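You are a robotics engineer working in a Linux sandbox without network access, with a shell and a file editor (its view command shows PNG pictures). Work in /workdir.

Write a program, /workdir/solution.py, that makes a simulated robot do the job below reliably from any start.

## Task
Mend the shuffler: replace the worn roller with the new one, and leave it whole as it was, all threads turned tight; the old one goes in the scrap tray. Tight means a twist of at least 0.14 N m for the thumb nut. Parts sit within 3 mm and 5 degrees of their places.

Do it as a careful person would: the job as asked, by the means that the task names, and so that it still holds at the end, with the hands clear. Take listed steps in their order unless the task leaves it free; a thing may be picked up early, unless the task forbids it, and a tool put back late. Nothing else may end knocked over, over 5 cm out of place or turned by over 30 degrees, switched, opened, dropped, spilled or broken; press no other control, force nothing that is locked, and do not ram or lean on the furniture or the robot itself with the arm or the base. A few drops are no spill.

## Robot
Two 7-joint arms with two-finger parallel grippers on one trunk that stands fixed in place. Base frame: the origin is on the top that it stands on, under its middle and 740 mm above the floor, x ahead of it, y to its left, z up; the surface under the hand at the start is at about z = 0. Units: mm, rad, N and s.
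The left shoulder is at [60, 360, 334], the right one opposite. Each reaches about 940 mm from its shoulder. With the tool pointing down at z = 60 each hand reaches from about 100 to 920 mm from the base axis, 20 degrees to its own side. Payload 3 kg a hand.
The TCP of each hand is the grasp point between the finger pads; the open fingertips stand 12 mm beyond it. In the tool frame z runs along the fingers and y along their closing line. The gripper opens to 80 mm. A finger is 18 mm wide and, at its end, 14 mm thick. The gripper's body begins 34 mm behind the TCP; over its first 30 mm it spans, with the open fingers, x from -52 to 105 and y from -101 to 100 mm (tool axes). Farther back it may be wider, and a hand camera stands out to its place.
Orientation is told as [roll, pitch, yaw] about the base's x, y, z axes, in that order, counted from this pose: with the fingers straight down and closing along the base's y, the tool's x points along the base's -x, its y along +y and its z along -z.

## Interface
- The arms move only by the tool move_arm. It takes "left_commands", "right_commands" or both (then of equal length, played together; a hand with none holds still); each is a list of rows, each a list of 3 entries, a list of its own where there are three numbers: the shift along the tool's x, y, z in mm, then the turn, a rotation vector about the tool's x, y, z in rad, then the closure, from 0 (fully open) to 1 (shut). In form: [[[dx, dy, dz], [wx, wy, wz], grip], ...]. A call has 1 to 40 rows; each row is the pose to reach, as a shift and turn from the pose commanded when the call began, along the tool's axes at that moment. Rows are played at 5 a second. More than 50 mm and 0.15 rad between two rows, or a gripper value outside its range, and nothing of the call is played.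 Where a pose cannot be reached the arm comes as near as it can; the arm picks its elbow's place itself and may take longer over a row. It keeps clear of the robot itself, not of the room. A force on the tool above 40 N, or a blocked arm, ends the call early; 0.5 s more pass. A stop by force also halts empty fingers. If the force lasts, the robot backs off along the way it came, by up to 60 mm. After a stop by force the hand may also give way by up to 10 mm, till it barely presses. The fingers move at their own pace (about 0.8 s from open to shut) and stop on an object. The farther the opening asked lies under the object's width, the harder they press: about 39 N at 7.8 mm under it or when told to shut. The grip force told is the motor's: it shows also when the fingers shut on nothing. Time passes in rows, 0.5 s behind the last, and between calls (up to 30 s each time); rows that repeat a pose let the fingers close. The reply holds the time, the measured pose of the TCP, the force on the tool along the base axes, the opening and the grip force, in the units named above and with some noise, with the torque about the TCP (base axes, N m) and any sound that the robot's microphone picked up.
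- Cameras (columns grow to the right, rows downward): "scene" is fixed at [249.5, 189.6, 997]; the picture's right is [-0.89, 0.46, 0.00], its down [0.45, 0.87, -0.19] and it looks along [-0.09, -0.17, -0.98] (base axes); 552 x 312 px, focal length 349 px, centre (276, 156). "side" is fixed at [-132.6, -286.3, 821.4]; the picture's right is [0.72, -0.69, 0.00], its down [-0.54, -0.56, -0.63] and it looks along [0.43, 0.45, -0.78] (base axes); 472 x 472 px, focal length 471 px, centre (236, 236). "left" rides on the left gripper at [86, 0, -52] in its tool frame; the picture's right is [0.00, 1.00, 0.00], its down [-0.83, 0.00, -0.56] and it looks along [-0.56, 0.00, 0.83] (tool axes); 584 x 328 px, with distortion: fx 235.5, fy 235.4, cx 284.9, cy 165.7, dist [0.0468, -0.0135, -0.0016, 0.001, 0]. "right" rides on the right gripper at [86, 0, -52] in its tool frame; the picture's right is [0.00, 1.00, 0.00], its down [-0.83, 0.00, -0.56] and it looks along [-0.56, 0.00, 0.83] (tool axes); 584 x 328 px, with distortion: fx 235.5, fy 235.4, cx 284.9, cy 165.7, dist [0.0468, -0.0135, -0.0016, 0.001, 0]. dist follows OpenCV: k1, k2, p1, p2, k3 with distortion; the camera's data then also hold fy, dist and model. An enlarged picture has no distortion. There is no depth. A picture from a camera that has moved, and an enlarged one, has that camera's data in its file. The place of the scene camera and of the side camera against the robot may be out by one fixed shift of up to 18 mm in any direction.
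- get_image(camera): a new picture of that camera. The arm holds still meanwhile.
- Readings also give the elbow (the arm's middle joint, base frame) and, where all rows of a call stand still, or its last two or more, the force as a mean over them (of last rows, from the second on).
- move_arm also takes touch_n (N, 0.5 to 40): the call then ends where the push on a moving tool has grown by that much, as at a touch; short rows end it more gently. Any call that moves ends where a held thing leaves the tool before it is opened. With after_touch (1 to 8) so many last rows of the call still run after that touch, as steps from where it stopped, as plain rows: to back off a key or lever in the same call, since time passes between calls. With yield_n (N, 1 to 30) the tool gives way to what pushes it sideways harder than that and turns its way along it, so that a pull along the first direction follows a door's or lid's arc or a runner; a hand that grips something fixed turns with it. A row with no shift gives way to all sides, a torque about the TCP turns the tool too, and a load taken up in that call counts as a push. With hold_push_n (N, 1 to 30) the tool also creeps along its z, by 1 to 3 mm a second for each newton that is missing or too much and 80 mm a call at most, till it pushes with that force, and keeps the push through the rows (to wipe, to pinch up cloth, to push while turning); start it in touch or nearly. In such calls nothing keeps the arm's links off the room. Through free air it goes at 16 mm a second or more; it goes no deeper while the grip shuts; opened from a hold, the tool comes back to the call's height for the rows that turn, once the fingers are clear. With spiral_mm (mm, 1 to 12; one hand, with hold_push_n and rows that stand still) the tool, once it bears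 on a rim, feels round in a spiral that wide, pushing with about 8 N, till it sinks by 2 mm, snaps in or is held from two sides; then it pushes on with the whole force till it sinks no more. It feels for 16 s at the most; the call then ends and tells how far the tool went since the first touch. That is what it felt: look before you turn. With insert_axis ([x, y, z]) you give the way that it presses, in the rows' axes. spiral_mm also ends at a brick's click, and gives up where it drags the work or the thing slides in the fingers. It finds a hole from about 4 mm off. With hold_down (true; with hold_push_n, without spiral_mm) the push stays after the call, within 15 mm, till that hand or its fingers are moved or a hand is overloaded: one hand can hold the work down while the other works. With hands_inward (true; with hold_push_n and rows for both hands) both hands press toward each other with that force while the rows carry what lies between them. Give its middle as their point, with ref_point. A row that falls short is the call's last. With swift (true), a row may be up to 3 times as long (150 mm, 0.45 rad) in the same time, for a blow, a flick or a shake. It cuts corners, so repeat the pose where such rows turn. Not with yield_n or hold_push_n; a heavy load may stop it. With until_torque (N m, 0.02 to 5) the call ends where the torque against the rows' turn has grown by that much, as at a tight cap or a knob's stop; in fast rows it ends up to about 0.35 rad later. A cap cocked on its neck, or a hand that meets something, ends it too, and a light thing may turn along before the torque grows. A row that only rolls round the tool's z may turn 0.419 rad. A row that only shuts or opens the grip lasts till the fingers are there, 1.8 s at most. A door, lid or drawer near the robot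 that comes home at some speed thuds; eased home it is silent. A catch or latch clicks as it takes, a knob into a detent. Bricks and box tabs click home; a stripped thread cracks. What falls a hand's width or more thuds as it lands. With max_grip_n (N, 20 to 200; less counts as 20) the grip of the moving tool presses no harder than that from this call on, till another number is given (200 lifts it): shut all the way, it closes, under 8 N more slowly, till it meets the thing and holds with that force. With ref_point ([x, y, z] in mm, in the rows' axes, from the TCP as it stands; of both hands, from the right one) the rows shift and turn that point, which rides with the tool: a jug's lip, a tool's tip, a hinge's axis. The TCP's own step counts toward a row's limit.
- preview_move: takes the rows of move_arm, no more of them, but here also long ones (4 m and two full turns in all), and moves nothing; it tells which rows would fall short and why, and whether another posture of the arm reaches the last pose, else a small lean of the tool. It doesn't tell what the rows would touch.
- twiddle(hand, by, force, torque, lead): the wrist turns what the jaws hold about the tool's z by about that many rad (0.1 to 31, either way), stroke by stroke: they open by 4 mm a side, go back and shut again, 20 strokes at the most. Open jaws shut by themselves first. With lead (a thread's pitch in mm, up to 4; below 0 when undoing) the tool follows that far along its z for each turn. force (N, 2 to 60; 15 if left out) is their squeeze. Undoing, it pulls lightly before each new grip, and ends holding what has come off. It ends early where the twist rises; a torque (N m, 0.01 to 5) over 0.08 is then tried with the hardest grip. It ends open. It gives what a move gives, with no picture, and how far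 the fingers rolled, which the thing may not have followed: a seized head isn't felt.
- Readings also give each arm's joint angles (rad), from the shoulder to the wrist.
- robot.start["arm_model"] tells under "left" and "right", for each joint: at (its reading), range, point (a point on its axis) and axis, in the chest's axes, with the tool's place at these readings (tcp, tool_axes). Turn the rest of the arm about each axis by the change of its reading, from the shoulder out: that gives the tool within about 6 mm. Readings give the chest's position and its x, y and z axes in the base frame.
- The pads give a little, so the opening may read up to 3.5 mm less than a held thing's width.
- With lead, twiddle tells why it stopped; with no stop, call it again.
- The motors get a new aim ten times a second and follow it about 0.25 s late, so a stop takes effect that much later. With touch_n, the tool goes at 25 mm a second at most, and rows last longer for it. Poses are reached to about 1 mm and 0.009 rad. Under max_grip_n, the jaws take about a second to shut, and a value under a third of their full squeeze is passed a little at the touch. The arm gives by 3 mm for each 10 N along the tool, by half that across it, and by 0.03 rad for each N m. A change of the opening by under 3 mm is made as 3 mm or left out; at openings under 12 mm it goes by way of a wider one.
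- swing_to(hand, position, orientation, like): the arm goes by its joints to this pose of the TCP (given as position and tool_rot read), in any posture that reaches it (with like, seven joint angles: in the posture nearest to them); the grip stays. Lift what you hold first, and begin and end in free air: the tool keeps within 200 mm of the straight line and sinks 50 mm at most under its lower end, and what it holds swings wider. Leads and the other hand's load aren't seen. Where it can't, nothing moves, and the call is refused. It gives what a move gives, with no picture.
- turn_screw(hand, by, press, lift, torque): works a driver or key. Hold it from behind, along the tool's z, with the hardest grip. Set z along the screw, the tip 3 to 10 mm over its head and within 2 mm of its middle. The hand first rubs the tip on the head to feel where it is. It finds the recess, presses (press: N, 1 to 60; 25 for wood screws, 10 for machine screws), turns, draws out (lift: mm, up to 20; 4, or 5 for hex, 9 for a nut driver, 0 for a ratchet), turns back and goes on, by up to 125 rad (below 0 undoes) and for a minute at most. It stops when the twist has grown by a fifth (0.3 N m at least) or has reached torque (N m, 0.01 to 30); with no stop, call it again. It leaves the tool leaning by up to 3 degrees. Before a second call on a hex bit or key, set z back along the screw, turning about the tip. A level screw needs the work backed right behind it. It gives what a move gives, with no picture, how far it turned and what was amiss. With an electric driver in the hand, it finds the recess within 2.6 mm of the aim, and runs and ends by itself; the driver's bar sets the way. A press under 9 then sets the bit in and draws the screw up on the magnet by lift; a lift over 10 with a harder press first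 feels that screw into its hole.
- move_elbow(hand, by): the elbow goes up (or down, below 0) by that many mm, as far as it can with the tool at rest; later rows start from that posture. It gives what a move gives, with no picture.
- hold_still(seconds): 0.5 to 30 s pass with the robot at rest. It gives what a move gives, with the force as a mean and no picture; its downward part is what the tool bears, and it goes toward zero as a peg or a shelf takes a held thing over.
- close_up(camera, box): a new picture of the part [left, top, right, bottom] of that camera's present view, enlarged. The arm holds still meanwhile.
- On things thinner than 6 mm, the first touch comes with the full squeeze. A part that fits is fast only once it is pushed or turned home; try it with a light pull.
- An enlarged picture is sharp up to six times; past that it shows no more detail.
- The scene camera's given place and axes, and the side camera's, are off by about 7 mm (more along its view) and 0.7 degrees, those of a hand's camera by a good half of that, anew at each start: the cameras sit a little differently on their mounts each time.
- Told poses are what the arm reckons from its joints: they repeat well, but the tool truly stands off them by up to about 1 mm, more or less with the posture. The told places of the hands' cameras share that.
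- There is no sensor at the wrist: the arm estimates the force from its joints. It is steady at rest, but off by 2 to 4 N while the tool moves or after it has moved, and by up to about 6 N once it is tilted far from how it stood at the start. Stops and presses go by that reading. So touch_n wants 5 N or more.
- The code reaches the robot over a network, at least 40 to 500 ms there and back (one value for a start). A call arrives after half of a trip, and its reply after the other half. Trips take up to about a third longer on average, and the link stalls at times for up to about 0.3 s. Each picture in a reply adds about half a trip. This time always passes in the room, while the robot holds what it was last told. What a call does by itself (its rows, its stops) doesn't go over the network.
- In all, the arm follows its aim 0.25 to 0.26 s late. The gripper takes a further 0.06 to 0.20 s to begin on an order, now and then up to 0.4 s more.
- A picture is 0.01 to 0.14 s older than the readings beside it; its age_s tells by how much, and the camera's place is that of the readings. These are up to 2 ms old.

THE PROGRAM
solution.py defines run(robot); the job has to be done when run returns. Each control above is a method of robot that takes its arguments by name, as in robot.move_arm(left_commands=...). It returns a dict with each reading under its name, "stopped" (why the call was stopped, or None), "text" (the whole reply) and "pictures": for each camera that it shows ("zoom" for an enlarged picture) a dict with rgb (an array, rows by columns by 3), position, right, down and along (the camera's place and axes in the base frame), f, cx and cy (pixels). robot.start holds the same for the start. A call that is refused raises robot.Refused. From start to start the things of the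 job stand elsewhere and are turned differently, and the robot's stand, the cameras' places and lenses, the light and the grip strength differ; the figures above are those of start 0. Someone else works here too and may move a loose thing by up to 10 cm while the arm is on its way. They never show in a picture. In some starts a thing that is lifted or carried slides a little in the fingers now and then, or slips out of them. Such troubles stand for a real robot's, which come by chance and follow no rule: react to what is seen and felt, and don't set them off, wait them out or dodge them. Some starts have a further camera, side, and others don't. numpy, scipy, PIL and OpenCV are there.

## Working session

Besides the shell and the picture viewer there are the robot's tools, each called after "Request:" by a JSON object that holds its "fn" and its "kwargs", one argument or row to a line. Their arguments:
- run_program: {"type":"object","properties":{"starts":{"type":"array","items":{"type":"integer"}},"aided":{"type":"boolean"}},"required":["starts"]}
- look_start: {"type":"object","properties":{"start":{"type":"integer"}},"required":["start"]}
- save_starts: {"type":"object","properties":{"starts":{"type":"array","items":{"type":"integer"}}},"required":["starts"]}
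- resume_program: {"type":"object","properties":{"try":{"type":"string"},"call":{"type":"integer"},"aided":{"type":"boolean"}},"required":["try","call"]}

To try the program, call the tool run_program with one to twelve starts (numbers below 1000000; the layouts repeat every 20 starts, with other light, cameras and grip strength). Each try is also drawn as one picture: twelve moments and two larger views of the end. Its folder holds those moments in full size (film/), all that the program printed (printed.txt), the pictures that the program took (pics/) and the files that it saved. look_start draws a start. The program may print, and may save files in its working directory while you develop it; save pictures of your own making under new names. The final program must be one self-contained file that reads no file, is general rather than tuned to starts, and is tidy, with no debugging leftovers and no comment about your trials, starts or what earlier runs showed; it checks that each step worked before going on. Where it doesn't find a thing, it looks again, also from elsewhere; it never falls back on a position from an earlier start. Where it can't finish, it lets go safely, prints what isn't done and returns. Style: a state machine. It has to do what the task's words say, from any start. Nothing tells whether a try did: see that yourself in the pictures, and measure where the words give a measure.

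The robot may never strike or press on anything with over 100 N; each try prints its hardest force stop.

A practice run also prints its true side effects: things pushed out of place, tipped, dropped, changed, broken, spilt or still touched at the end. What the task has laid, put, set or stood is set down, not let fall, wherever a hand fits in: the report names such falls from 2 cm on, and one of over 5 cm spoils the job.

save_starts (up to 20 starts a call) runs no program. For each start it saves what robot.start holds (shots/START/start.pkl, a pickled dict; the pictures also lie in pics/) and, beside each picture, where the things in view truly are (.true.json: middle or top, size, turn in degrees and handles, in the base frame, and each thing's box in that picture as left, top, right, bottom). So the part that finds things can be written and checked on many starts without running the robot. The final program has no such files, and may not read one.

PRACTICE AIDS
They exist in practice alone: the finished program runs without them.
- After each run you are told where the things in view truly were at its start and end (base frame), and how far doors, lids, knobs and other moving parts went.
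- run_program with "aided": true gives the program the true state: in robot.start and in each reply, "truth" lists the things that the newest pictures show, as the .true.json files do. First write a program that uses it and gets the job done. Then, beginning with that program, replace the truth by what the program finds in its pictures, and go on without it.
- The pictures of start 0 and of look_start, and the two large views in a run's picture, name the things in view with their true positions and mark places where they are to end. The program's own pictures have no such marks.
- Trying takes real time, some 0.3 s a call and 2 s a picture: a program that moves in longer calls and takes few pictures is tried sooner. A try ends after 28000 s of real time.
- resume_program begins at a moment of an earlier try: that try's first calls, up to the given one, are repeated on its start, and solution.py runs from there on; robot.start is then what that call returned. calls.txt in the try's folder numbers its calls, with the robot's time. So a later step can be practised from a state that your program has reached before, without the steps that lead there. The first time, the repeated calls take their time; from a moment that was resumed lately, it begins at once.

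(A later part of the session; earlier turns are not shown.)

```bash
cd /workdir; cat src/e_hands.py
```

```text
# ---------------------------------------------------------------- taking, laying and seating parts

HOVER, LIFT = 35.0, 22.0
LOOSENED = 13.0
TIPS_APART, STROKE = 10.0, 30.0
TILTS = sorted(itertools.product((0, 0.12, -0.12, 0.25, -0.25, 0.45), (0, 0.12, -0.12, 0.25, -0.25)), key=length)
ROUNDABOUT = sorted(TWELFTHS, key=lambda turn: abs(np.cos(turn)))
STEADY = np.cos(0.38)
IN_HAND = np.array([4, 0.2, 4, 0.003, 0.2, 0.003])
# Ways in which a held thing may have slid and turned between the pads.
SLIDES = [pose((x, 0, z), turn * Y) for turn in (0, 0.35, -0.35, 0.7, -0.7) for z in (0, 4, 8) for x in (0, 5, -5)]


def level_pitch(held):
    """The tool's pitch at which a thing is upright that has this pose in the tool's frame."""
    return np.arctan2(held[0, 2], 1e-3 - held[2, 2])


class Grip:
    """A way to hold a part: the tool's pose in the part's frame, and the widths round the part and, give or take
    the play, on it. The hand may come with a turn that is no part of the hold, such as one round a roller's axis."""

    def __init__(self, tool, opening, width, turn=np.eye(4), play=3.0):
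        self.tool, self.opening, self.width, self.turn, self.play = tool, opening, width, turn, play

    def on(self, place):
        return place @ self.turn @ self.tool


class Handler(Looker):
    """The arm with its fingers: takes parts, lays them down and seats them."""

    def approach(self, tool, clear, hover=HOVER):
        """The stances over this tool pose, at it and lifted off it, if the ways in and out are clear."""
        goal = self.arm.stance_for(tool)
        if goal is None or not clear(goal):
            return None
        above = raised(goal, hover) if self.held else backed(goal, hover)
        ways = [above, *between([above, goal, backed(goal, HOVER)], 12, 1)]
        if self.arm.span(above) < FOLDED + 12 or not all(map(clear, ways)):
            return None
        return [above, goal, raised(goal, LIFT)]

    def aim(self, tool):
        return stance_of(tool, self.arm.stance[5])

    def withdraw(self):
        self.go([backed(self.arm.stance, HOVER)])

    def release(self):
        self.arm.open_to(self.held_width + LOOSENED)
        self.withdraw()

    def drawbacks(self, thing, spots):
        """How ill each of these points of the table suits the thing: far out, or cramped for the hand."""
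        obstacles, size = self.obstacles([thing]), length(thing.cloud[:, :2]).max()
        gaps = np.array([length(obstacles[:, :2] - spot) for spot in spots]) - size
        cramped = np.maximum(35 + 0.35 * np.minimum(obstacles[:, 2], 300) - gaps, 0).max(axis=1)
        strained = np.maximum(np.abs(length(spots - self.arm.shoulder[:2]) - 490) - 90, 0)
        return length(spots - HUB) + 3 * strained + 20 * cramped

    # ------------------------------------------------------------ getting a fallen part out of a corner

    def drags(self, thing):
        """Ways to set the fingertips on the thing and draw it a stroke toward more room, best first."""
        points, solids = apply(thing.place, thing.cloud), self.solids([thing]) + STAND
        crest = points[points[:, 2] > points[:, 2].max() - 1.5].mean(axis=0)
        clear = self.clearance(self.obstacles([thing]), 1, TIPS_APART)
        shifts = np.array([reach * heading for reach in (30, 60, 100, 150, 200) for heading in HEADINGS])
        for shift in shifts[np.argsort(self.drawbacks(thing, (crest + shifts)[:, :2]) + 2 * length(shifts))]:
            if gap(solids, np.vstack([points + step for step in np.linspace(3 * Z, shift + 3 * Z, 20)[1:]])) < -2:
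                continue
            for (pitch, lean), yaw in itertools.product(TILTS, np.arctan2(shift[1], shift[0]) + ROUNDABOUT):
                stances = self.approach(tool_at(np.r_[crest, lean, pitch, yaw]) @ pose(-12 * Z), clear)
                end = stances and stances[1] + np.r_[STROKE * unit(shift), 0, 0, 0]
                if stances and all(map(clear, between([stances[1], end], 10, 1))):
                    yield [*stances[:2], end], (stances[1], end - stances[1])

    def drag(self, thing):
        self.arm.open_to(TIPS_APART)
        goal, stroke = self.visit(self.drags(thing))
        self.feel(raised(goal, -5), step=2.0)
        if abs(self.arm.stance[2] - goal[2]) < 4:
            self.arm.move([self.arm.stance + stroke], step=3.0, rest=0, hold_push_n=5)
            thing.put(shifted(thing.place, stroke[:3] / 2))
        self.go([raised(self.arm.stance, HOVER)])
        self.lost = thing

    # ------------------------------------------------------------ taking

    def reach_round(self, thing, grips):
        """Bring the open fingers round the thing with the first of the grips that can be had."""
        base = thing.carrier or thing
        pictures = self.measure(base)
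        obstacles = self.obstacles([thing])
        clear = functools.cache(lambda width: self.clearance(obstacles, 1, width))
        self.arm.open_to(grips[0].opening)
        options = ((self.approach(grip.on(thing.place), lambda at: clear(grip.opening)(at) and clear(grip.width)(at)), grip)
                   for grip in grips)
        grip = self.visit(option for option in options if option[0])
        if abs(self.arm.width - grip.opening) > 3:
            self.arm.open_to(grip.opening)
        hidden = thing.axis is not None and base is thing and self.in_sight(thing, self.arm.place) < 0.6
        if not hidden and not self.confirm(base, self.snap(self.focus(base)), pictures):
            raise Retry(f"the {base.name} is not where it was")
        goal = self.aim(grip.on(thing.place))
        if self.feel(backed(goal, 20), force=7.0, step=5.0) > 6 or self.feel(goal, force=7.0, step=5.0) > 3.5:
            self.withdraw()
            raise Retry(f"the fingers met something at the {thing.name}")
        return grip

    def shut_on(self, thing, grip):
        """Shut the fingers, which centre and square the thing between them."""
        self.arm.open_to(0)
        if abs(self.arm.width - grip.width) > grip.play:
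            self.arm.open_to(grip.opening)
            self.withdraw()
            raise Retry(f"the fingers did not get the {thing.name}")
        self.held_width = self.arm.width

    def take(self, thing, grips):
        thing.dropped = False
        grip = self.reach_round(thing, grips)
        self.shut_on(thing, grip)
        error = twist_of(inverse(self.arm.place) @ grip.on(thing.place))
        self.detach(thing)
        before, fallen = (thing.carrier, thing.local), thing.carrier is None and thing.level is None
        thing.carrier, thing.local = self.arm, pose(error[:3] * (1, 0, 1), error[3:] * Y) @ inverse(grip.tool)
        if not self.lift(self.way_out(thing) if fallen and thing.axis is not None else np.zeros(3)):
            thing.carrier, thing.local = before
            self.release()
            raise Retry(f"the {thing.name} sticks")

    def way_out(self, thing):
        """The shift along the table that best gets the held thing out from under whatever overhangs it."""
        def snag(shift):
            way = [shift / 2 + 2 * Z] + [shift + z * Z for z in range(2, 24, 3)]
            return max(-gap(solids, np.vstack([points + step for step in way])), 0) + length(shift) / 20

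        solids, points = self.solids(), apply(thing.place, thing.cloud)
        return min((reach * heading for reach in (0, 7, 14) for heading in HEADINGS), key=snag)

    def lift(self, shift=np.zeros(3)):
        """Shift the held thing and lift it clear, or leave it where it is if it resists. Tells whether it came."""
        gripped = self.arm.stance
        aside = gripped + np.r_[shift, 0, 0, 0]
        stopped = self.arm.move([raised(aside, 2), raised(aside, LIFT)], step=4.0, rest=0, touch_n=9.0)
        self.check_load()
        stuck = stopped and self.arm.stance[2] < gripped[2] + LIFT - 5
        if stuck:
            self.go([gripped], step=3.0)
        return not stuck

    def check_hold(self):
        """Measure how the held thing sits in the fingers, where it may have slid."""
        thing = self.held
        picture, tool = self.snap(apply(thing.place, thing.cloud)), self.arm.place
        picture.screens = picture.screens[:1]
        solids, others, points = placed(thing.solids, thing.local), self.parts(), apply(thing.local, thing.cloud)

        def trial(slide):
            found, share, _ = fit([picture], solids, tool @ slide, IN_HAND, others, (4, 2, 1, 1))
            return found, share - length(apply(found, points) - apply(tool, points)).mean() / 60

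        found, score = best(map(trial, SLIDES), enough=0.6)
        if score > 0.42:
            thing.put(found @ thing.local, self.arm)

    # ------------------------------------------------------------ setting down

    def carry(self, places, hover, base=None, pictures=()):
        """Bring the held thing over the first of these places, on the base or the table, that can be had.
        Gives the stance in which the thing is there."""
        def tool(place):
            return (base.place @ place if base else place) @ inverse(thing.local)

        thing = self.held
        self.check_hold()
        shut, loose = (self.clearance(self.obstacles(), 1, min(self.held_width + by, OPENING)) for by in (0, LOOSENED))
        options = ((self.approach(tool(place), lambda at: loose(at) and shut(at), hover), place) for place in places)
        place = self.visit(option for option in options if option[0])
        if base and not self.confirm(base, self.snap(), pictures):
            raise Retry(f"the {base.name} is not where it was")
        self.check_hold()
        goal = self.aim(tool(place))
        if not self.clearance(self.obstacles(), -2, self.held_width)(goal):
            raise Retry(f"the {thing.name} has turned in the fingers")
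        return goal

    def free_spots(self, thing):
        """Some points of the table with room for the held thing. Those come first that suit it best and don't
        take it over the others."""
        tree, here = KDTree(self.obstacles()[:, :2]), thing.place[:2, 3]
        spots = np.array([(x, y) for x in range(180, 560, 20) for y in range(-420, 300, 20)], float)
        spots = spots[tree.query(spots)[0] > length(thing.cloud[:, :2]).max() + 12]
        over = np.mean(tree.query(np.linspace(here, spots, 20))[0] < 15, axis=0)
        chosen = []
        for spot in spots[np.argsort(self.drawbacks(thing, spots) + 3 * over * length(spots - here))]:
            if all(length(spot - other) > 55 for other in chosen):
                chosen.append(spot)
        return chosen[:12]

    def layings(self, spots, floor, frame=np.eye(4)):
        """Poses of the held thing, within the frame, over the spots with its lowest point on the floor. It is
        tilted no more than the hand needs, and turned as little as may be."""
        thing, level = self.held, level_pitch(self.held.local)
        pitches = sorted([level, *np.arange(-0.52, 0.95, 0.07)], key=lambda pitch: abs(wrap(pitch - level)))
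        for pitch, spot in itertools.product(pitches, spots):
            yaws = self.arm.bearing(apply(frame, (*spot, 0))) + np.linspace(*YAW_RANGE, 15)[1:-1]
            for yaw in yaws[np.argsort(np.abs(yaws - self.arm.stance[5]))]:
                place = tool_at(np.array([0, 0, 0, 0, pitch, yaw - yaw_of(frame)])) @ thing.local
                place[:3, 3] = *spot, floor - (thing.cloud @ place[2, :3]).min()
                yield place

    def lay(self, places, base=None, pictures=()):
        """Set the held thing down at one of the places, and see how it lies there."""
        thing = self.held
        goal = self.carry(places, 45, base, pictures)
        if self.feel(raised(goal, -6)) > 15:
            if self.arm.reply["stopped"] and not base:
                solids = placed(thing.solids, np.eye(4), "plain")
                self.things.append(Thing("something", solids, local=shifted(thing.place, -10 * Z)))
            self.go([raised(self.arm.stance, 35)])
            raise Retry(f"the {thing.name} does not come down")
        place = thing.place
        if place[2, 2] > STEADY:
            place = upright(*place[:2, 3], thing.levels[-1] + (TRAY_FLOOR if base else 0), yaw_of(place))
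        thing.lie(place)
        self.release()
        if thing.level is None:
            self.locate(thing)
        else:
            self.measure(thing, 1)

    def lay_aside(self):
        self.lay(self.layings(self.free_spots(self.held), 0.0))

    def seat(self, base, pictures, seats, entry):
        """Lower the held thing into the first of these seats on the base that can be had; it enters a seat
        this far above it. Where the hold suits none of them, the thing is laid aside to be taken anew."""
        thing = self.held
        try:
            goal = self.carry(seats, entry + 25, base, pictures)
        except NoWay:
            self.lay_aside()
            raise Retry(f"the {thing.name} has to be taken another way")
        self.feel(raised(goal, entry + 4), force=8.0, step=4.0)
        self.feel(raised(goal, -6), step=2.0)
        if self.arm.stance[2] - goal[2] > 2.5:
            down = self.arm.place[:3, :3].T @ -Z
            self.arm.play(self.arm.rows([self.arm.stance]), hold_push_n=8, spiral_mm=3, insert_axis=down.tolist())
            self.check_load()
        if not -4.5 < self.arm.stance[2] - goal[2] < 2.5:
            self.go([raised(goal, entry + 25)])
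            raise Retry(f"the {thing.name} does not go into its seat")
```

```bash
cd /workdir; cat src/f_job.py
```

```text
# ---------------------------------------------------------------- the job

def from_above(x, y, z, yaw, pitch=0.0, back=0.0):
    """The tool at a point of a part, drawn back along its own axis."""
    return tool_at(np.array([x, y, z, 0, pitch, yaw])) @ pose(-back * Z)


def both_ways(angles):
    return [sign * angle for angle in angles for sign in ((1, -1) if angle else (1,))]


def easiest_first(rated):
    return [grip for _, grip in sorted(rated, key=lambda entry: entry[0])]


def roller_grips():
    """Holds on a roller, each with its awkwardness. Where room is short the hand leans and pitches, keeps to
    one end, uses only its fingertips, takes the axle by its ends, or comes askew and squares the roller as it shuts."""
    for pitch, lean, skew, along, shallow, yaw in itertools.product(
            (0, 0.2, -0.2, -0.35, 0.45, 0.6, 0.72), both_ways((0, 0.12, 0.22, 0.31)), both_ways((0, 0.18, 0.33)),
            both_ways((0, 8, 15)), (False, True), QUARTERS):
        tool = from_above(0, along, 0, yaw, pitch, 10.5 if shallow else 5 if max(abs(pitch), abs(lean)) < 0.3 else 7)
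        opening = 42 if skew else 34 if abs(lean) > 0.3 else 38
        yield (np.abs([pitch, lean, skew, along]) @ (2, 1, 5, 0.03) + 5 * (shallow or abs(along) > 8),
               Grip(tool, opening, 21, pose(turn=skew * Z) @ pose(turn=lean * Y)))
    for lean, yaw in itertools.product(both_ways((0, 0.1, 0.2, 0.3, 0.55)), (0, np.pi)):
        yield 1.1 + abs(lean), Grip(from_above(0, 0, 0, yaw, 0, 5), OPENING, 2 * AXLE_HALF, pose(turn=lean * Y))


def fallen_nut_grips(place):
    """Holds on a nut however it lies, each with its awkwardness. The best let it be set down most nearly upright.
    Where room is short the fingers take it by its ends or its shank, or come askew and square it as they shut."""
    for yaw, pitch, lean in itertools.product(
            np.arctan2(place[1, 2], place[0, 2]) + np.arange(24) * np.pi / 12,
            (-0.45, -0.38, -0.3, -0.15, 0, 0.2, 0.4, 0.6, 0.7, 0.77, 0.85), both_ways((0, 0.2, 0.4))):
        tool = tool_at(np.array([0, 0, 0, lean, pitch, yaw])) @ pose(-2 * Z)
        closing = place[:3, :3].T @ tool[:3, 1]
        by_ends = abs(closing[2]) > 0.7
        middle = pose((NUT_HEIGHT / 2 if by_ends else NUT_HEAD) * Z)
        skew = np.arctan2(closing[2], length(closing[:2])) - by_ends * np.sign(closing[2]) * np.pi / 2
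        turn = middle @ pose(turn=skew * unit(np.cross(closing, Z))) @ inverse(middle)
        squared = inverse(place @ turn)
        tilt = 3 + abs(pitch) if by_ends else abs(wrap(level_pitch(inverse(squared @ tool)) - 0.2))
        cost = tilt + 2 * abs(skew) + 20 * max(abs(skew) - 0.3, 0) + abs(lean)
        for rise in range(0, 24 if place[2, 2] < -0.9 else 12, 2):
            hold = squared @ shifted(tool, (place @ middle)[:3, 3] + rise * Z)
            for opening in (42,) if by_ends or abs(skew) > 0.3 else (38, 30) if abs(skew) < 0.15 else (38,):
                yield cost + 0.02 * rise + (rise > 10) + (opening < 38), Grip(hold, opening, 19, turn, play=7)


QUARTERS = (np.pi / 2, -np.pi / 2)
ROLLER_GRIPS = easiest_first(roller_grips())
FEEDER_GRIPS = [Grip(from_above(WALL_X, 0, WALL_TOP - 10, yaw, pitch, 2), 36, 12)
                for pitch in (0, 0.25, -0.25, 0.5, 0.7) for yaw in QUARTERS]
NUT_GRIPS = [Grip(from_above(0, 0, NUT_HEIGHT, yaw), 38, 21) for yaw in TWELFTHS]

FEEDER_SEAT = pose(SEAT_Z * Z)
NUT_SEATS = [pose((0, side * STUD_Y, SEAT_Z + PLATE)) for side in SIDES]
SLOTS = [pose((side * SLOT_X, 0, SLOT_Z)) for side in SIDES]
IN_SEAT = np.array([3, 3, 5, 0.03, 0.03, 0.03])
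THREAD_LENGTH, LEAD_IN, PITCH = 6.5, 5.0, 1.0
TIGHT = 0.22
PARKING = [(420, 560, 0.5), (250, 720, 1.1), (60, 770, 1.57), (-140, 710, 2.1)]
ATTEMPTS = 16


class State(enum.Enum):
    """The steps, each with what it has to get done. RECOVER breaks in after any trouble with the parts."""
    PARK = "moving the left arm out of the way"
    SURVEY = "finding the things"
    CALIBRATE = "measuring the shuffler"
    UNSCREW = "taking off the thumb nuts"
    OPEN = "taking off the card feeder"
    SCRAP = "putting the worn roller in the scrap tray"
    FIT_ROLLER = "fitting the new roller"
    CLOSE = "putting the card feeder back"
    SCREW = "screwing the thumb nuts tight"
    INSPECT = "checking the work"
    RECOVER = "seeing how things stand"
    DONE = "nothing"


class Job(Handler):

    def __init__(self, robot):
        super().__init__(robot)
        studs = [solid for side in SIDES for solid in placed(STUD, pose((0, side * STUD_Y, STUD_TOP)))]
        self.shuffler = Thing("shuffler", SHUFFLER + studs, "green")
        self.feeder = Thing("card feeder", FEEDER, "red", carrier=self.shuffler, local=FEEDER_SEAT)
        self.nuts = [Thing("thumb nut", NUT, "brass", axis=Z, carrier=self.shuffler, local=seat, mounted=SEATED_NUT)
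                     for seat in NUT_SEATS]
        self.worn = Thing("worn roller", WORN_ROLLER, "drab", (TRAY_FLOOR + ROLLER_RADIUS, ROLLER_RADIUS), Y,
                          self.shuffler, SLOTS[1], ANY_ROLLER)
        self.sound = Thing("sound roller", ANY_ROLLER, "orange", carrier=self.shuffler, local=SLOTS[0])
        self.new = Thing("new roller", ROLLER, "orange", (REST_Z, ROLLER_RADIUS), Y)
        self.rest = Thing("roller rest", REST, carrier=self.new, local=pose(-REST_Z * Z))
        self.tray = Thing("scrap tray", TRAY, "blue")
        self.leaflet = Thing("leaflet", LEAFLET, "cream")
        self.portable = [self.feeder, *self.nuts, self.worn, self.new]
        self.things = [self.shuffler, *self.portable, self.sound, self.rest, self.tray, self.leaflet]
        self.overview, self.tight = [], []

    def run(self):
        state, troubled, failures = State.PARK, False, collections.Counter()
        while state is not State.DONE:
            step = State.RECOVER if troubled else state
            try:
                state, troubled = getattr(self, step.name.lower())() or state, False
            except Exception as trouble:  # A refused call or a failed computation is tried again, like a Retry.
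                print(f"While {step.value}: {trouble}.")
                troubled = state not in (State.PARK, State.SURVEY, State.CALIBRATE)
                self.botched.append(self.aimed)
                failures[step] += 1
                if failures[step] >= ATTEMPTS:
                    return self.give_up(state)
        self.leave()
        print("The shuffler is mended.")

    def give_up(self, state):
        """Say what is left, and set down what is held: on a free spot, or else on whatever is under it."""
        steps = list(State)
        print("Not done:", "; ".join(step.value for step in steps[steps.index(state):-2]) + ".")
        with contextlib.suppress(Retry, self.robot.Refused):
            if self.held:
                self.lay_aside()
        with contextlib.suppress(Retry, self.robot.Refused):
            if self.held:
                self.feel(raised(self.arm.stance, -self.arm.stance[2]))
                self.held.lie(self.held.place)
                self.release()
        self.leave()

    def leave(self):
        """Take the hand up and away from the things."""
        with contextlib.suppress(Retry, self.robot.Refused):
            self.visit(([stance], None) for stance in LOOKOUTS)

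    # ------------------------------------------------------------ the states; each gives the next, or None to stay

    def park(self):
        left = Arm(self.robot, "left")
        above = left.stance
        above[2] = 400
        stopped = left.move([above] + [np.array([x, y, 400, 0, 0, yaw]) for x, y, yaw in PARKING])
        if stopped:
            raise Retry(stopped)
        x, y, _, *turn = self.arm.stance
        self.go([np.r_[x, y, 400, turn], np.r_[min(x, FAR_X - 150), y, 400, turn]])
        return State.SURVEY

    def survey(self):
        self.visit(([stance], None) for stance in LOOKOUTS)
        self.gains = self.gains * white_balance(self.snap())
        self.overview = [self.snap(), *self.lookouts(LOOKOUTS[1:2])]
        self.place_leaflet()
        pictures = [*self.overview, *self.lookouts(LOOKOUTS[2:3])]
        for thing in (self.shuffler, self.tray, self.new):
            if not self.spot(thing, pictures):
                self.find(thing)
        return State.CALIBRATE

    def calibrate(self):
        """Measure the shuffler from all round, and with it how the camera sits on the hand."""
        shuffler, pictures, taken = self.shuffler, [], []
        for _ in range(4):
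            pictures.append(self.view(shuffler, taken))
            found, share, _ = self.fit_thing(shuffler, pictures[-1:], shuffler.place, FLAT * (1, 1, 10, 1, 1, 1),
                                             (14, 9, 6, 4, 2, 1))
            if share < 0.45:
                self.find(shuffler)
                raise Retry("the shuffler is not where it was")
            shuffler.put(upright(*found[:2, 3], 0, yaw_of(found)))
        found, share, mount = self.fit_thing(shuffler, pictures, shuffler.place, FLAT, (12, 8, 5, 3, 2, 1, 1), self.mount)
        if share < 0.55:
            raise Retry("the views of the shuffler do not agree")
        self.mount = mount
        shuffler.put(found)
        self.place_leaflet()
        return State.UNSCREW

    def unscrew(self):
        nut = self.held or min(self.nuts, key=lambda nut: (self.stands_aside(nut), nut.carrier is self.shuffler))
        if self.stands_aside(nut):
            return State.OPEN
        if nut.carrier is self.shuffler:
            self.turn_off(nut)
        elif not self.held:
            self.take(nut, self.nut_grips(nut))
        self.set_up(nut)

    def open(self):
        if self.stands_aside(self.feeder):
            return State.SCRAP
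        if not self.held:
            self.take(self.feeder, self.feeder_grips())
        self.lay_aside()

    def scrap(self):
        if self.new.seat is None:
            self.tell_rollers()
        pictures = self.measure(self.tray)
        if self.scrapped() and not self.worn.dropped:
            return State.FIT_ROLLER
        if not self.held:
            self.take(self.worn, ROLLER_GRIPS)
        spots = [(0, 0), (18, 0), (-18, 0), (0, 7), (0, -7)]
        self.lay(self.layings(spots, TRAY_FLOOR, self.tray.place), self.tray, pictures)

    def fit_roller(self):
        if self.new.carrier is self.shuffler and not self.new.dropped:
            self.check_seated(self.new)
            return State.CLOSE
        pictures = self.measure(self.shuffler)
        if not self.held:
            self.take(self.new, ROLLER_GRIPS)
        seats = [self.new.seat, self.new.seat @ pose(turn=np.pi * Z)]
        self.seat(self.shuffler, pictures, self.least_turned(seats), 9.5)
        self.in_seat(self.new)
        self.release()

    def close(self):
        if self.feeder.carrier is self.shuffler and not self.feeder.dropped:
            self.check_seated(self.feeder)
            return State.SCREW
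        pictures = self.measure(self.shuffler)
        if not self.held:
            self.take(self.feeder, self.feeder_grips())
        self.seat(self.shuffler, pictures, [FEEDER_SEAT], STUD_TOP - SEAT_Z)
        self.in_seat(self.feeder)
        self.release()

    def screw(self):
        loose = [nut for nut in self.nuts if nut not in self.tight]
        if not loose:
            return State.INSPECT
        nut = self.held or max(loose, key=lambda nut: nut.carrier is self.shuffler)
        if nut.carrier is self.shuffler:
            self.reach_round(nut, self.nut_grips(nut))
        else:
            self.start_on_stud(nut)
        tight = self.tighten(nut)
        height = self.sighted(nut)[2, 3] - nut.seat[2, 3]
        self.in_seat(nut, height)
        if not tight:
            raise Retry("a thumb nut is not tight yet")
        if height > 1.5:
            self.turn_off(nut)
            raise Retry("a thumb nut jammed before it was home")
        self.in_seat(nut)
        self.tight.append(nut)

    def inspect(self):
        self.measure(self.tray)
        self.measure(self.worn, 1)
        return State.DONE if self.scrapped() else State.SCRAP

    def recover(self):
        """Get the hand clear, see where the shuffler stands now, and seek what was lost."""
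        self.arm.move([raised(self.arm.stance, np.clip(130 - self.arm.stance[2], 0, 30))])
        self.check_load()
        if not self.held:
            self.arm.open_to(40)
        with contextlib.suppress(NoWay):
            self.glance(self.shuffler)
        if self.lost:
            self.measure(self.shuffler)
            self.seek(self.lost)

    # ------------------------------------------------------------ parts of the steps

    def place_leaflet(self):
        """The leaflet has only to be kept clear of, so the overview of the table is enough for it."""
        for picture in self.overview:
            picture.camera = picture.told @ self.mount
        found, score = search(self.overview, LEAFLET, "cream", yaws=np.radians(np.arange(-150, -29, 15)))
        if score > 0.3:
            self.leaflet.put(fit(self.overview, LEAFLET, found, 3 * FLAT, (), (30, 20, 12, 8))[0])

    def seek(self, thing):
        """Find a lost part, and see whether it has fallen into its seat or back onto its rest."""
        seat = self.shuffler.place @ thing.seat
        if length((seat - thing.place)[:2, 3]) < 10:
            thing.put(upright(*seat[:3, 3] + THREAD_LENGTH * Z * (thing in self.nuts), yaw_of(seat)))
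        self.locate(thing)
        found = inverse(self.shuffler.place @ thing.seat) @ thing.place
        aside, height = length(found[:2, 3]), found[2, 3]
        if thing in self.nuts:
            if aside < 3 and -3 < height < THREAD_LENGTH + LEAD_IN and found[2, 2] > 0.9:
                self.in_seat(thing, height)
        elif aside < 3 and abs(height) < 2.5 and np.abs(np.diag(found)).min() > 0.995:
            self.in_seat(thing)
        elif thing is self.new and thing.level == REST_Z:
            self.rest.carrier, self.rest.local = thing, pose(-REST_Z * Z)

    def stands_aside(self, thing):
        return thing.carrier is None and thing.level is not None

    def scrapped(self):
        """Whether the worn roller lies within the tray."""
        x, y, z = (inverse(self.tray.place) @ self.worn.place)[:3, 3]
        return self.worn.carrier is None and abs(x) < 54 and abs(y) < 39 and z < TRAY_FLOOR + ROLLER_RADIUS + 4

    def handiest(self, thing, grips):
        """The grips in the order of how little the wrist has to turn for them."""
        yaw = self.arm.bearing(thing.place[:3, 3]) + np.mean(YAW_RANGE)
        return sorted(grips, key=lambda grip: abs(wrap(yaw_of(grip.on(thing.place) @ TOOL_DOWN) - yaw)))

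    def least_turned(self, seats):
        """The seats in the order of how little the held thing has to be turned for them."""
        return sorted(seats, key=lambda seat: -np.trace((inverse(self.held.place) @ self.shuffler.place @ seat)[:3, :3]))

    def nut_grips(self, nut):
        return self.handiest(nut, NUT_GRIPS) + ([] if nut.carrier else easiest_first(fallen_nut_grips(nut.place)))

    def feeder_grips(self):
        """Those grips come first with which the hand fits at the feeder's seat too."""
        clear = self.clearance(self.obstacles([self.feeder]), 1, FEEDER_GRIPS[0].opening)
        seat = self.shuffler.place @ FEEDER_SEAT
        return sorted(FEEDER_GRIPS, key=lambda grip: self.approach(grip.on(seat), clear) is None)

    def set_up(self, nut):
        """Stand a nut on the table. Where the hold won't let it stand, it is laid on its side for a better one."""
        def stands(place):
            return place[2, 2] > STEADY

        def handy(place):
            heading = np.arctan2(place[1, 2], place[0, 2])
            head = apply(upright(*place[:2, 3], 0, heading), NUT_HEAD * X)
            return any(all(self.approach(from_above(*head[:2], 29, heading + turn + off, pitch), clear)
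                           for off in both_ways((0, 0.2))) for turn, pitch in ((0, 0.8), (np.pi, -0.35)))

        clear = self.clearance(self.obstacles(), 12, NUT_GRIPS[0].opening)
        places = list(self.layings(self.free_spots(nut), 0.0))
        flat = sorted((place for place in places if not stands(place)), key=lambda place: round(3 * abs(place[2, 2])))
        self.lay(itertools.chain(filter(stands, places), filter(handy, flat)))
        if not self.stands_aside(nut):
            raise Retry("a thumb nut does not stand upright yet")

    def in_seat(self, thing, height=0.0):
        """Note that the thing is in its seat; a nut may be so far up its thread."""
        thing.carrier, thing.local = self.shuffler, shifted(thing.seat, np.clip(height, 0, THREAD_LENGTH) * Z)

    def square_round(self, nut, centre):
        """Set the open fingers upright round the nut, at the height of its head."""
        self.arm.open_to(NUT_GRIPS[0].opening - 4)
        self.go([np.r_[centre, nut.place[2, 3] + NUT_HEIGHT, 0, 0, self.arm.stance[5]]], step=5.0)

    def twiddle(self, nut, way, **options):
        """Turn the nut down (way 1) or up (way -1) for one call. Tells why that stopped, or None."""
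        stopped = self.arm.call("twiddle", hand="right", by=31 * way, lead=PITCH * way, **options)
        turns = self.arm.reply.get("fingers rolled", 0) / (2 * np.pi)
        self.in_seat(nut, (nut.local - nut.seat)[2, 3] - PITCH * turns)
        if not stopped:
            self.square_round(nut, self.arm.stance[:2])
        return stopped

    def turn_off(self, nut):
        """Turn a nut off its stud, and hold it."""
        grip = self.reach_round(nut, self.nut_grips(nut))
        for _ in range(12):
            if self.twiddle(nut, -1, force=35) and self.arm.read("gripper_force") > 5:
                self.arm.open_to(0)
                nut.carrier, nut.local, self.held_width = self.arm, inverse(grip.tool), max(self.arm.width, grip.width - 1)
                if self.lift():
                    return self.glance(self.shuffler)
                self.in_seat(nut, THREAD_LENGTH - PITCH)
                self.square_round(nut, self.arm.stance[:2])
        self.withdraw()
        raise Retry("a thumb nut does not come off")

    def start_on_stud(self, nut):
        """Put a nut on the tip of a free stud, and leave the fingers square round it."""
        pictures = self.measure(self.shuffler)
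        if not self.held:
            self.take(nut, self.nut_grips(nut))
        if nut.local[2, 2] > -np.cos(0.35):
            self.set_up(nut)
            raise Retry("a thumb nut had to be set upright")
        tip = shifted(nut.seat, THREAD_LENGTH * Z)
        self.seat(self.shuffler, pictures, self.least_turned([tip @ pose(turn=turn * Z) for turn in TWELFTHS]), LEAD_IN)
        self.in_seat(nut, THREAD_LENGTH)
        square = np.r_[apply(nut.place, NUT_HEIGHT * Z), 0, 0, self.arm.stance[5]]
        if length((self.arm.stance - square) * (1, 1, 0.6, 60, 60, 0)) > 2:
            self.square_round(nut, square[:2])

    def tighten(self, nut):
        """Turn the nut between the fingers down, and let go of it. Tells whether its twist rose far enough."""
        for _ in range(12):
            stopped = self.twiddle(nut, 1, force=20, torque=TIGHT)
            if stopped:
                break
        self.arm.open_to(NUT_GRIPS[0].opening)
        self.withdraw()
        return "torque asked for" in (stopped or "")

    def tell_rollers(self):
        """Of the two rollers in the shuffler, the sound one is orange."""
        picture, tints = self.measure(self.shuffler, 1)[0], []
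        for roller in (self.worn, self.sound):
            crest = apply(roller.place, [(0, y, ROLLER_RADIUS / 2) for y in range(-12, 13, 2)])
            tints.append(sample(picture.tint("orange"), picture.project(crest)[0][None]).mean())
        if abs(tints[0] - tints[1]) < 0.3:
            raise Retry("the rollers look alike")
        if tints[0] > tints[1]:
            self.worn.local, self.sound.local = self.sound.local, self.worn.local
        self.sound.mounted = ROLLER
        self.new.seat = self.worn.seat = self.worn.local

    def sighted(self, thing):
        """The pose, in the shuffler's frame, in which a part is seen that was just left on it."""
        pictures = self.measure(self.shuffler)
        found, share = best((self.fit_thing(thing, pictures, thing.place, IN_SEAT, reaches)[:2] for reaches in WIDENING),
                            enough=0.8)
        if share < 0.4:
            self.lose(thing)
            raise Retry(f"the {thing.name} is not seen in its place")
        return inverse(self.shuffler.place) @ found

    def check_seated(self, thing):
        found = self.sighted(thing)
        if length(apply(found, thing.cloud) - apply(thing.local, thing.cloud)).max() > 3:
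            thing.lie(self.shuffler.place @ found)
            raise Retry(f"the {thing.name} does not sit in its place")


def run(robot):
    Job(robot).run()
```

```bash
cd /workdir; cat src/d_world.py
```

```text
# ---------------------------------------------------------------- what is known of the things

class Thing:
    """A part. Its pose is told in the frame of its carrier: another thing, the arm, or the table (None).
    The key is the colour by which it is found. Its levels are the heights at which it can stand, and its
    level is None while it lies in some other way. A round part has an axis. Its seat is its pose on the
    shuffler, and mounted there it may look different. One that was dropped is to be taken up again, even where
    it fell into its place."""

    def __init__(self, name, solids, key=None, levels=(0.0,), axis=None, carrier=None, local=None, mounted=None):
        self.name, self.key, self.axis = name, key, axis
        self.levels, self.level = levels, levels[0]
        self.carrier, self.local, self.seat = carrier, local, local
        self.bare, self.mounted = solids, mounted or solids
        self.dropped = False
        step = max(3.0, np.ptp(edge_points(solids, 10), axis=0).max() / 30)
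        top, colours = top_view(solids, step)
        self.cloud = np.vstack([edge_points(solids, step), top[colours != "table"]])

    @property
    def solids(self):
        return self.mounted if isinstance(self.carrier, Thing) else self.bare

    @property
    def known(self):
        return self.local is not None and getattr(self.carrier, "known", True)

    @property
    def place(self):
        return self.local if self.carrier is None else self.carrier.place @ self.local

    def put(self, place, carrier=None):
        self.carrier = carrier
        self.local = place if carrier is None else inverse(carrier.place) @ place

    def lie(self, place):
        """Note that it lies loose. Near a pose in which it can stand, it is taken to stand."""
        if self.axis is not None:
            place = levelled(place, self.axis)
        level = min(self.levels, key=lambda z: abs(z - place[2, 3]))
        self.level = level if abs(level - place[2, 3]) < 2.5 and place[2, 2] > np.cos(0.15) else None
        self.put(place if self.level is None else upright(*place[:2, 3], level, yaw_of(place)))

    def steady(self, spread):
        """The spread without the turn about its axis, which no picture shows."""
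        return spread if self.axis is None else spread * np.r_[1, 1, 1, 1.001 - self.axis]


# ---------------------------------------------------------------- moving clear of the things

HUB = np.array([340.0, 20.0])
CEILING = 450.0


class Mover:
    """The right arm among the things that it knows of."""

    def __init__(self, robot):
        self.robot, self.arm = robot, Arm(robot, "right")
        self.things, self.portable = [], []
        self.lost, self.held_width = None, 0.0
        self.aimed, self.botched = self.arm.stance, []
        outline = edge_points(STAND, 12)
        foot = outline[(outline[:, 2] == 0) & (outline[:, 1] > 200)]
        border = np.array([(FAR_X, y, 0) for y in range(RIGHT_Y, 600, 20)] + [(x, RIGHT_Y, 0) for x in range(0, FAR_X, 20)])
        self.fixtures = np.vstack([outline] + [foot + z * Z for z in range(12, 400, 12)]
                                  + [border + z * Z for z in range(0, 760, 20)])

    @property
    def held(self):
        return next((thing for thing in self.things if thing.carrier is self.arm), None)

    @property
    def berth(self):
        """The room to leave round the things: more with a load, and most while a lost part may lie on any."""
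        return 36 if self.lost else 18 if self.held else 11

    def family(self, thing):
        return [thing] + [other for other in self.things if other.carrier is thing]

    def detach(self, thing):
        """What was told in the thing's frame stays where it is."""
        for other in self.family(thing)[1:]:
            other.put(other.place)

    def around(self, without=()):
        return [thing for thing in self.things if thing.known and thing not in without and thing is not self.held]

    def parts(self, without=()):
        return [(thing.solids, thing.place) for thing in self.around(without)]

    def solids(self, without=()):
        return [solid for solids, T in self.parts(without) for solid in placed(solids, T)]

    def clouds(self, without=()):
        return np.vstack([np.zeros((0, 3))] + [apply(thing.place, thing.cloud) for thing in self.around(without)])

    def obstacles(self, without=()):
        return np.vstack([self.fixtures, self.clouds(without)])

    def clearance(self, obstacles, margin, width=None):
        """A test of stances: the fingers keep this margin from the obstacles and the table, the hand 2 mm more.
        The load counts with the fingers, unless these are to be taken at another width."""
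        tips = fingers(self.arm.width if width is None else width)
        if self.held and width is None:
            tips += placed(self.held.solids, self.held.local)
        groups = [(solids, edge_points(solids, 12), need) for solids, need in ((tips, margin), (HAND, margin + 2))]

        def clear(stance):
            tool = tool_at(stance)
            if any((points @ tool[2, :3]).min() + tool[2, 3] < need for _, points, need in groups):
                return False
            near = apply(inverse(tool), obstacles[length(obstacles - stance[:3]) < 300])
            for solids, points, need in groups:
                inside = np.all((near > points.min(axis=0) - need) & (near < points.max(axis=0) + need), axis=1)
                if gap(solids, near[inside]) < need:
                    return False
            return True
        return clear

    def skim(self, corners, clear):
        """The way through the corners, lifted over what stands in it; None where that is too high."""
        way = np.array(corners[:1] + between(corners, 20, 0.15))
        for stance in way:
            while not clear(stance):
                stance[2] += 15
                if stance[2] > CEILING:
                    return None
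        way[:, 2] = maximum_filter1d(way[:, 2], 3)
        return way

    def route(self, goal, onward=()):
        """A clear way to the goal from which the arm also reaches the onward stances; only its last leg is narrow.
        A load is carried low. Where the straight way fails, the hand does its turning nearer to the middle of the
        table, and at last it first steps away from the left arm."""
        here, clouds = self.arm.stance, self.clouds()
        roomy, narrow = (self.clearance(clouds, margin) for margin in (self.berth, 2))
        off_fixtures = self.clearance(self.fixtures, 0)
        height = (min if self.held else max)(here[2], goal[2])
        for rise, swerve, sidestep in ((0, 0, 0), (0, 110, 0), (60, 170, 0), (150, 230, 0), (0, 110, 35)):
            start = here + np.r_[sidestep * unit(here[:2] - LEFT_BASE), 0, 0, 0, 0]
            up, over = raised(start, height + rise - start[2]), raised(goal, height + rise - goal[2])
            for stance in (up, over):
                stance[:2] += unit(HUB - stance[:2]) * min(swerve, length(HUB - stance[:2]))
            way = self.skim([start, up, over, goal] if swerve else [up, over], roomy)
            if way is None or not all(off_fixtures(stance) and self.arm.span(stance) > FOLDED for stance in way[1:]):
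                continue
            way[0, 2], way[-1, 2] = max(way[0, 2], start[2]), max(way[-1, 2], goal[2])
            bends = np.r_[True, length(np.diff(way, 2, axis=0)) > 1e-6, True]
            aside = between([here, start], 8, 1) if sidestep else []
            descent = between([way[-1], goal], 10, 1)
            path = [*aside, *way[bends], [way[-1], *itertools.takewhile(roomy, descent)][-1], goal]
            if all(map(narrow, aside + descent)) and self.arm.reaches(path + list(onward)):
                return path
        return None

    def go(self, stances, **options):
        stopped = self.arm.move(stances, **options)
        self.check_load()
        if stopped:
            raise Retry(f"the arm stopped on its way: {stopped}")

    def feel(self, goal, force=5.0, step=3.0):
        """Go slowly toward the goal until something is in the way; a stop that doesn't repeat is passed.
        Tells how far the goal is off."""
        for _ in range(4):
            before = self.arm.stance
            stopped = self.arm.move([goal], step=step, rest=0, touch_n=force)
            self.check_load()
            after = self.arm.stance
            if not stopped or length((after - before)[:3]) < 1 or length((after - goal)[:3]) < 5:
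                break
        return length((after - goal)[:3])

    def visit(self, options):
        """Go to the first of the options that can be reached; one that has gone wrong before comes last. Each is
        a list of stances, of which only the first is gone to, and a tag that the caller gets back."""
        def untried():
            for option in itertools.islice(options, 40):
                if any(length((option[0][-1] - other) * (1, 1, 1, 60, 60, 60)) < 7 for other in self.botched):
                    tried.append(option)
                else:
                    yield option

        tried = []
        self.arm.straighten()
        self.check_load()
        for stances, tag in itertools.chain(untried(), tried):
            path = self.route(stances[0], stances[1:])
            if path:
                self.aimed = stances[-1]
                self.go(path[:-1])
                if path[-2][2] > path[-1][2] + 1 and self.feel(path[-1], force=8.0, step=5.0) > 5:
                    raise Retry("something is in the way")
                return tag
        raise NoWay("there is no clear way there")

    def check_load(self):
        thing = self.held
        if thing and (self.arm.width < self.held_width - 4 or "left the tool" in (self.arm.reply["stopped"] or "")):
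            thing.dropped = True
            self.lose(thing)
            raise Retry(f"the {thing.name} slipped out of the fingers")

    def lose(self, thing):
        """Note that the thing has to be sought; till then it is taken to lie right under its last place."""
        self.detach(thing)
        place = thing.place
        floor = heights(self.parts([thing]), place[None, :3, 3])[0]
        thing.lie(upright(*place[:2, 3], floor + thing.levels[-1], yaw_of(place)))
        self.lost = thing


# ---------------------------------------------------------------- looking

CAMERA_TILT = 0.598
LOOKOUTS = np.array([(335, -60, 400, 0, 0.4, 1.3), (335, 180, 400, 0, 0.4, 1.3), (300, 280, 310, 0, 0, 1.7),
                     (240, 60, 380, 0, 0.2, 2.4), (500, 0, 400, 0, 0.2, 0.6), (440, -280, 400, 0, 0.4, 0.2)])
# How high the middle of a fallen part is over what it lies on, and turns that it may have taken.
MIDDLE = 11.0
TUMBLES = [tilt * np.array([np.cos(heading), np.sin(heading), 0])
           for tilt, count in ((0, 1), (0.45, 4), (1.45, 12), (np.pi, 1), (2.2, 6))
           for heading in np.arange(count) * 2 * np.pi / count]


class Looker(Mover):
    """The arm with its camera: finds and measures the things."""

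    def __init__(self, robot):
        super().__init__(robot)
        self.gains, self.mount = np.ones(3), np.eye(4)
        self.lens = Picture(robot.start["pictures"]["right"], self.gains)
        self.told_camera = inverse(self.arm.place) @ self.lens.told

    def camera_at(self, tool):
        """The hand camera's geometry with the tool at this pose."""
        self.lens.camera = tool @ self.told_camera @ self.mount
        return self.lens

    def hand_parts(self, tool):
        """The fingers and their load with the tool at this pose."""
        return [(fingers(self.arm.width), tool)] + ([(self.held.solids, tool @ self.held.local)] if self.held else [])

    def model(self, thing):
        """The thing's solids together with those of what it carries."""
        return thing.solids + [solid for other in self.family(thing)[1:] for solid in placed(other.solids, other.local)]

    def focus(self, thing):
        """Points on the thing that a picture of it should show."""
        cloud = thing.cloud[np.abs(thing.cloud[:, 0]) < 67]
        cloud = cloud[cloud[:, 2] > cloud[:, 2].max() - 40]
        return apply(thing.place, cloud[::len(cloud) // 60 + 1])

    def snap(self, points=None, margin=12.0):
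        """A picture of the hand camera, enlarged on these points if any are given."""
        self.arm.settle()
        self.check_load()
        lens = self.camera_at(self.arm.place)
        low, high = np.zeros(2), lens.size
        if points is not None:
            pixels, depth = lens.project(points)
            border = margin * lens.f / max(depth.min(), 50)
            low = np.clip(pixels.min(axis=0) - border, 0, lens.size - 60)
            high = np.clip(pixels.max(axis=0) + border, low + 60, lens.size)
        reply = self.robot.close_up(camera="right", box=[int(v) for v in (*low, *high)])
        return Picture(reply["pictures"]["zoom"], self.gains, self.mount, self.hand_parts(self.arm.place))

    def lookouts(self, stances=LOOKOUTS):
        """Wide pictures from those of the stances that can be reached."""
        for stance in stances:
            path = self.route(stance)
            if path:
                self.go(path)
                yield self.snap()

    def fixed_views(self):
        """Pictures of the cameras that stand in the room."""
        for name, raw in self.robot.start["pictures"].items():
            if name not in ("left", "right"):
                raw = self.robot.close_up(camera=name, box=[0, 0, *raw["rgb"].shape[1::-1]])["pictures"]["zoom"]
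                yield Picture(raw, white_balance(Picture(raw, 1.0)))

    def viewpoints(self, thing, taken, slant):
        """Stances from which the camera sees the thing, best first: near the present yaw, far from the yaws
        taken, and looking at this slant from the vertical."""
        points, options = self.focus(thing), []
        clears = self.clearance(self.clouds(), self.berth), self.clearance(self.fixtures, 10)
        distance, yaw = 135 + 0.5 * np.ptp(points, axis=0)[:2].max(), self.arm.stance[5]
        for turn, pitch, ahead, aside, further in itertools.product(
                np.arange(-8, 8) * np.pi / 8, (0, 0.35, -0.25, 0.65), (0.3, 0.05), (0, 0.5, -0.5), (1, 1.4, 1.9)):
            crowding = sum(max(0, 1.5 - abs(wrap(yaw + turn - other))) for other in taken)
            cost = (0.4 * abs(turn) + 2 * crowding + 0.5 * abs(pitch) + abs(aside) + 2 * further
                    + 2 * abs(CAMERA_TILT - ahead - pitch - slant))
            options.append((cost, yaw + turn, pitch, ahead, aside, further))
        for _, turn, pitch, ahead, aside, further in sorted(options):
            tool = tool_at(np.array([0, 0, 0, 0, pitch, turn]))
            sight = unit(np.array([-np.sin(CAMERA_TILT - ahead), aside, np.cos(CAMERA_TILT - ahead)]))
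            tool[:3, 3] = points.mean(axis=0) - apply(tool, self.told_camera[:3, 3] + further * distance * sight)
            stance = self.arm.stance_for(tool)
            if stance is None or not all(clear(stance) for clear in clears):
                continue
            if self.in_sight(thing, tool) > 0.75:
                yield [stance], None

    def in_sight(self, thing, tool):
        """How much of the thing the camera sees with the tool at this pose; nothing unless all is in the picture."""
        lens, points = self.camera_at(tool), self.focus(thing)
        screens = self.parts(self.family(thing)) + self.hand_parts(tool) + [(STAND, np.eye(4))]
        framed = np.mean(lens.shows(lens.project(points)[0], 8)) > 0.95
        return framed * np.mean(cast(screens, lens.eye, points - lens.eye)[0] > 0.9)

    def view(self, thing, taken, margin=12.0, slant=0.3):
        """A picture of the thing from a side that is not yet among those taken."""
        self.visit(self.viewpoints(thing, taken, slant))
        taken.append(self.arm.stance[5])
        return self.snap(self.focus(thing), margin)

    def fit_thing(self, thing, pictures, guess, spread, reaches, mount=None):
        others = self.parts(self.family(thing))
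        return fit(pictures, self.model(thing), guess, thing.steady(spread), others, reaches, mount)

    def spot(self, thing, pictures):
        """Search pictures, each by itself, for a thing on the table. Tells whether it was found."""
        solids, others = self.model(thing), self.parts(self.family(thing))
        key = "red" if any(solid.colour == "red" for solid in solids) else thing.key
        found, score = best(search([picture], solids, key, others, thing.level or thing.levels[-1])
                            for picture in pictures)
        if score > 0.45:
            thing.lie(found)
        return score > 0.45

    def find(self, thing):
        """Look all over the table for the thing, until a picture shows it."""
        for picture in itertools.chain(self.lookouts(), self.fixed_views()):
            if self.spot(thing, [picture]):
                return
        raise Retry(f"the {thing.name} is not to be seen")

    def likeliest(self, thing, pictures, duds):
        """Of all points just over the table or over what stands on it, the one at which the pictures best agree
        on the thing's colour, and how well from 0 to 1. Look-alikes, duds and hidden points have no say."""
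        parts, radius = self.parts([thing]), 0.25 * np.ptp(thing.cloud, axis=0)[:2].min()
        places = np.array([(x, y, 0.0) for x in range(40, 760, 4) for y in range(-580, 580, 4)])
        places[:, 2] = heights(parts, places) + MIDDLE
        for dud in duds:
            places = places[length(places - dud) > 20]
        alike = [(grown(other.solids, 4), other.place) for other in self.around([thing]) if other.key in (thing.key, "cream")]
        votes, voters = np.zeros((2, len(places)))
        for picture in pictures:
            rays = places - picture.eye
            sees = (picture.shows(picture.project(places)[0]) & np.isinf(cast(alike, picture.eye, rays)[0])
                    & (cast(parts + picture.screens, picture.eye, rays)[0] > 1))
            votes += sees * (picture.patch(thing.key, places, radius) - picture.patch(thing.key, places, 9 * radius))
            voters += sees
        scores = votes / np.maximum(voters, min(len(pictures), 1.6))
        if scores.max(initial=0) <= 0:
            return None, 0.0
        near = length(places - places[scores.argmax()]) < 3 * radius
        return np.average(places[near], 0, np.maximum(scores[near] - 0.5 * scores.max(), 0)), scores.max()

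    def locate(self, thing):
        """Find a small part that has fallen or been moved, however it lies and whatever it lies on."""
        self.lost, duds = thing, []
        for _ in range(8):
            presumed, pictures, taken = apply(thing.place, thing.cloud.mean(axis=0)), [], []
            with contextlib.suppress(NoWay):
                while len(pictures) < 3:
                    pictures.append(self.view(thing, taken, 80, 0.45))
            middle, votes = self.likeliest(thing, pictures, duds)
            near = votes > 0.25 and length(middle - presumed) < 22 + 0.3 * np.ptp(thing.cloud)
            place, share = self.tumbled(thing, pictures, middle) if near else (None, 0.0)
            if share > 0.4:
                self.lost = None
                return thing.lie(place)
            if near or votes < 0.45:
                duds.append(middle if near else presumed)
                wider = itertools.chain(self.lookouts(), self.fixed_views())
                middle, votes = best((self.likeliest(thing, [picture], duds) for picture in wider), enough=0.6)
            if votes < 0.3:
                break
            thing.put(upright(*middle[:2], middle[2] - MIDDLE + thing.levels[-1]))
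        raise Retry(f"the {thing.name} is not to be seen")

    def tumbled(self, thing, pictures, middle):
        """The pose near this point that best fits the pictures, and how well; the fits start from the thing
        turned over in many ways. One that floats, is sunk or strays counts less."""
        def trial(guess):
            found, share, _ = self.fit_thing(thing, pictures, guess, 4 * LOOSE, (10, 7, 5, 3, 2, 1, 1))
            points = apply(found, thing.cloud)
            support = abs(min(points[:, 2].min(), gap(beneath, points))) - np.ptp(thing.levels)
            return found, share - max(support - 4.5, length(points.mean(axis=0) - middle) - 0.7 * size, 0) / 10

        centre, size = thing.cloud.mean(axis=0), length(thing.cloud).max()
        parts, beneath = self.parts([thing]), self.solids([thing])
        rough, score = pose(middle - centre), 0.0
        if thing.axis is not Z:
            found, score = search(pictures, thing.solids, thing.key, parts, middle[2] - MIDDLE + thing.levels[-1])
            rough = found if score and length(apply(found, centre) - middle) < size else rough
        winner = trial(thing.place)
        for _ in range(2):
            guesses = (rough @ pose(centre, turn) @ pose(-centre) for turn in TUMBLES)
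            winner = best(itertools.chain([winner], map(trial, guesses)), enough=0.8)
            rough = shifted(rough, apply(winner[0], centre) - apply(rough, centre))
        return winner

    def confirm(self, thing, picture, earlier=()):
        """Whether the picture shows the thing about where it was. The pose of one that stands is refined."""
        def refit(pictures, guess, reaches):
            return self.fit_thing(thing, pictures, upright(*guess[:2, 3], thing.level, yaw_of(guess)), FLAT, reaches)[:2]

        if thing.level is None:
            return self.fit_thing(thing, [picture], thing.place, LOOSE / 10, WIDENING[0])[1] > 0.3
        found, share = best((refit([picture], thing.place, reaches) for reaches in WIDENING), enough=0.85)
        points = self.focus(thing)
        moved = length(apply(found @ inverse(thing.place), points) - points).max()
        if share < 0.45 or moved > (4 if earlier else 20):
            return False
        if earlier:
            found = refit([*earlier, picture], found, WIDENING[0])[0]
        thing.put(upright(*found[:3, 3], yaw_of(found)))
        return True

    def measure(self, thing, views=2):
        """Measure a loose thing from several sides; seek it where it has moved. Gives the pictures."""
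        for attempt in range(4):
            pictures, taken = [], []
            while len(pictures) < views:
                picture = self.view(thing, taken)
                if not self.confirm(thing, picture, pictures):
                    break
                pictures.append(picture)
            else:
                return pictures
            if attempt < 2 and thing.level is not None and self.spot(thing, [self.snap()]):
                continue
            if thing in self.portable:
                self.lose(thing)
                raise Retry(f"the {thing.name} does not lie as it did")
            self.find(thing)
        raise Retry(f"the {thing.name} could not be measured")

    def glance(self, thing):
        """Bring the thing's pose up to date, from where the hand is if that will do."""
        if not self.confirm(thing, self.snap()):
            self.measure(thing, 1)
```

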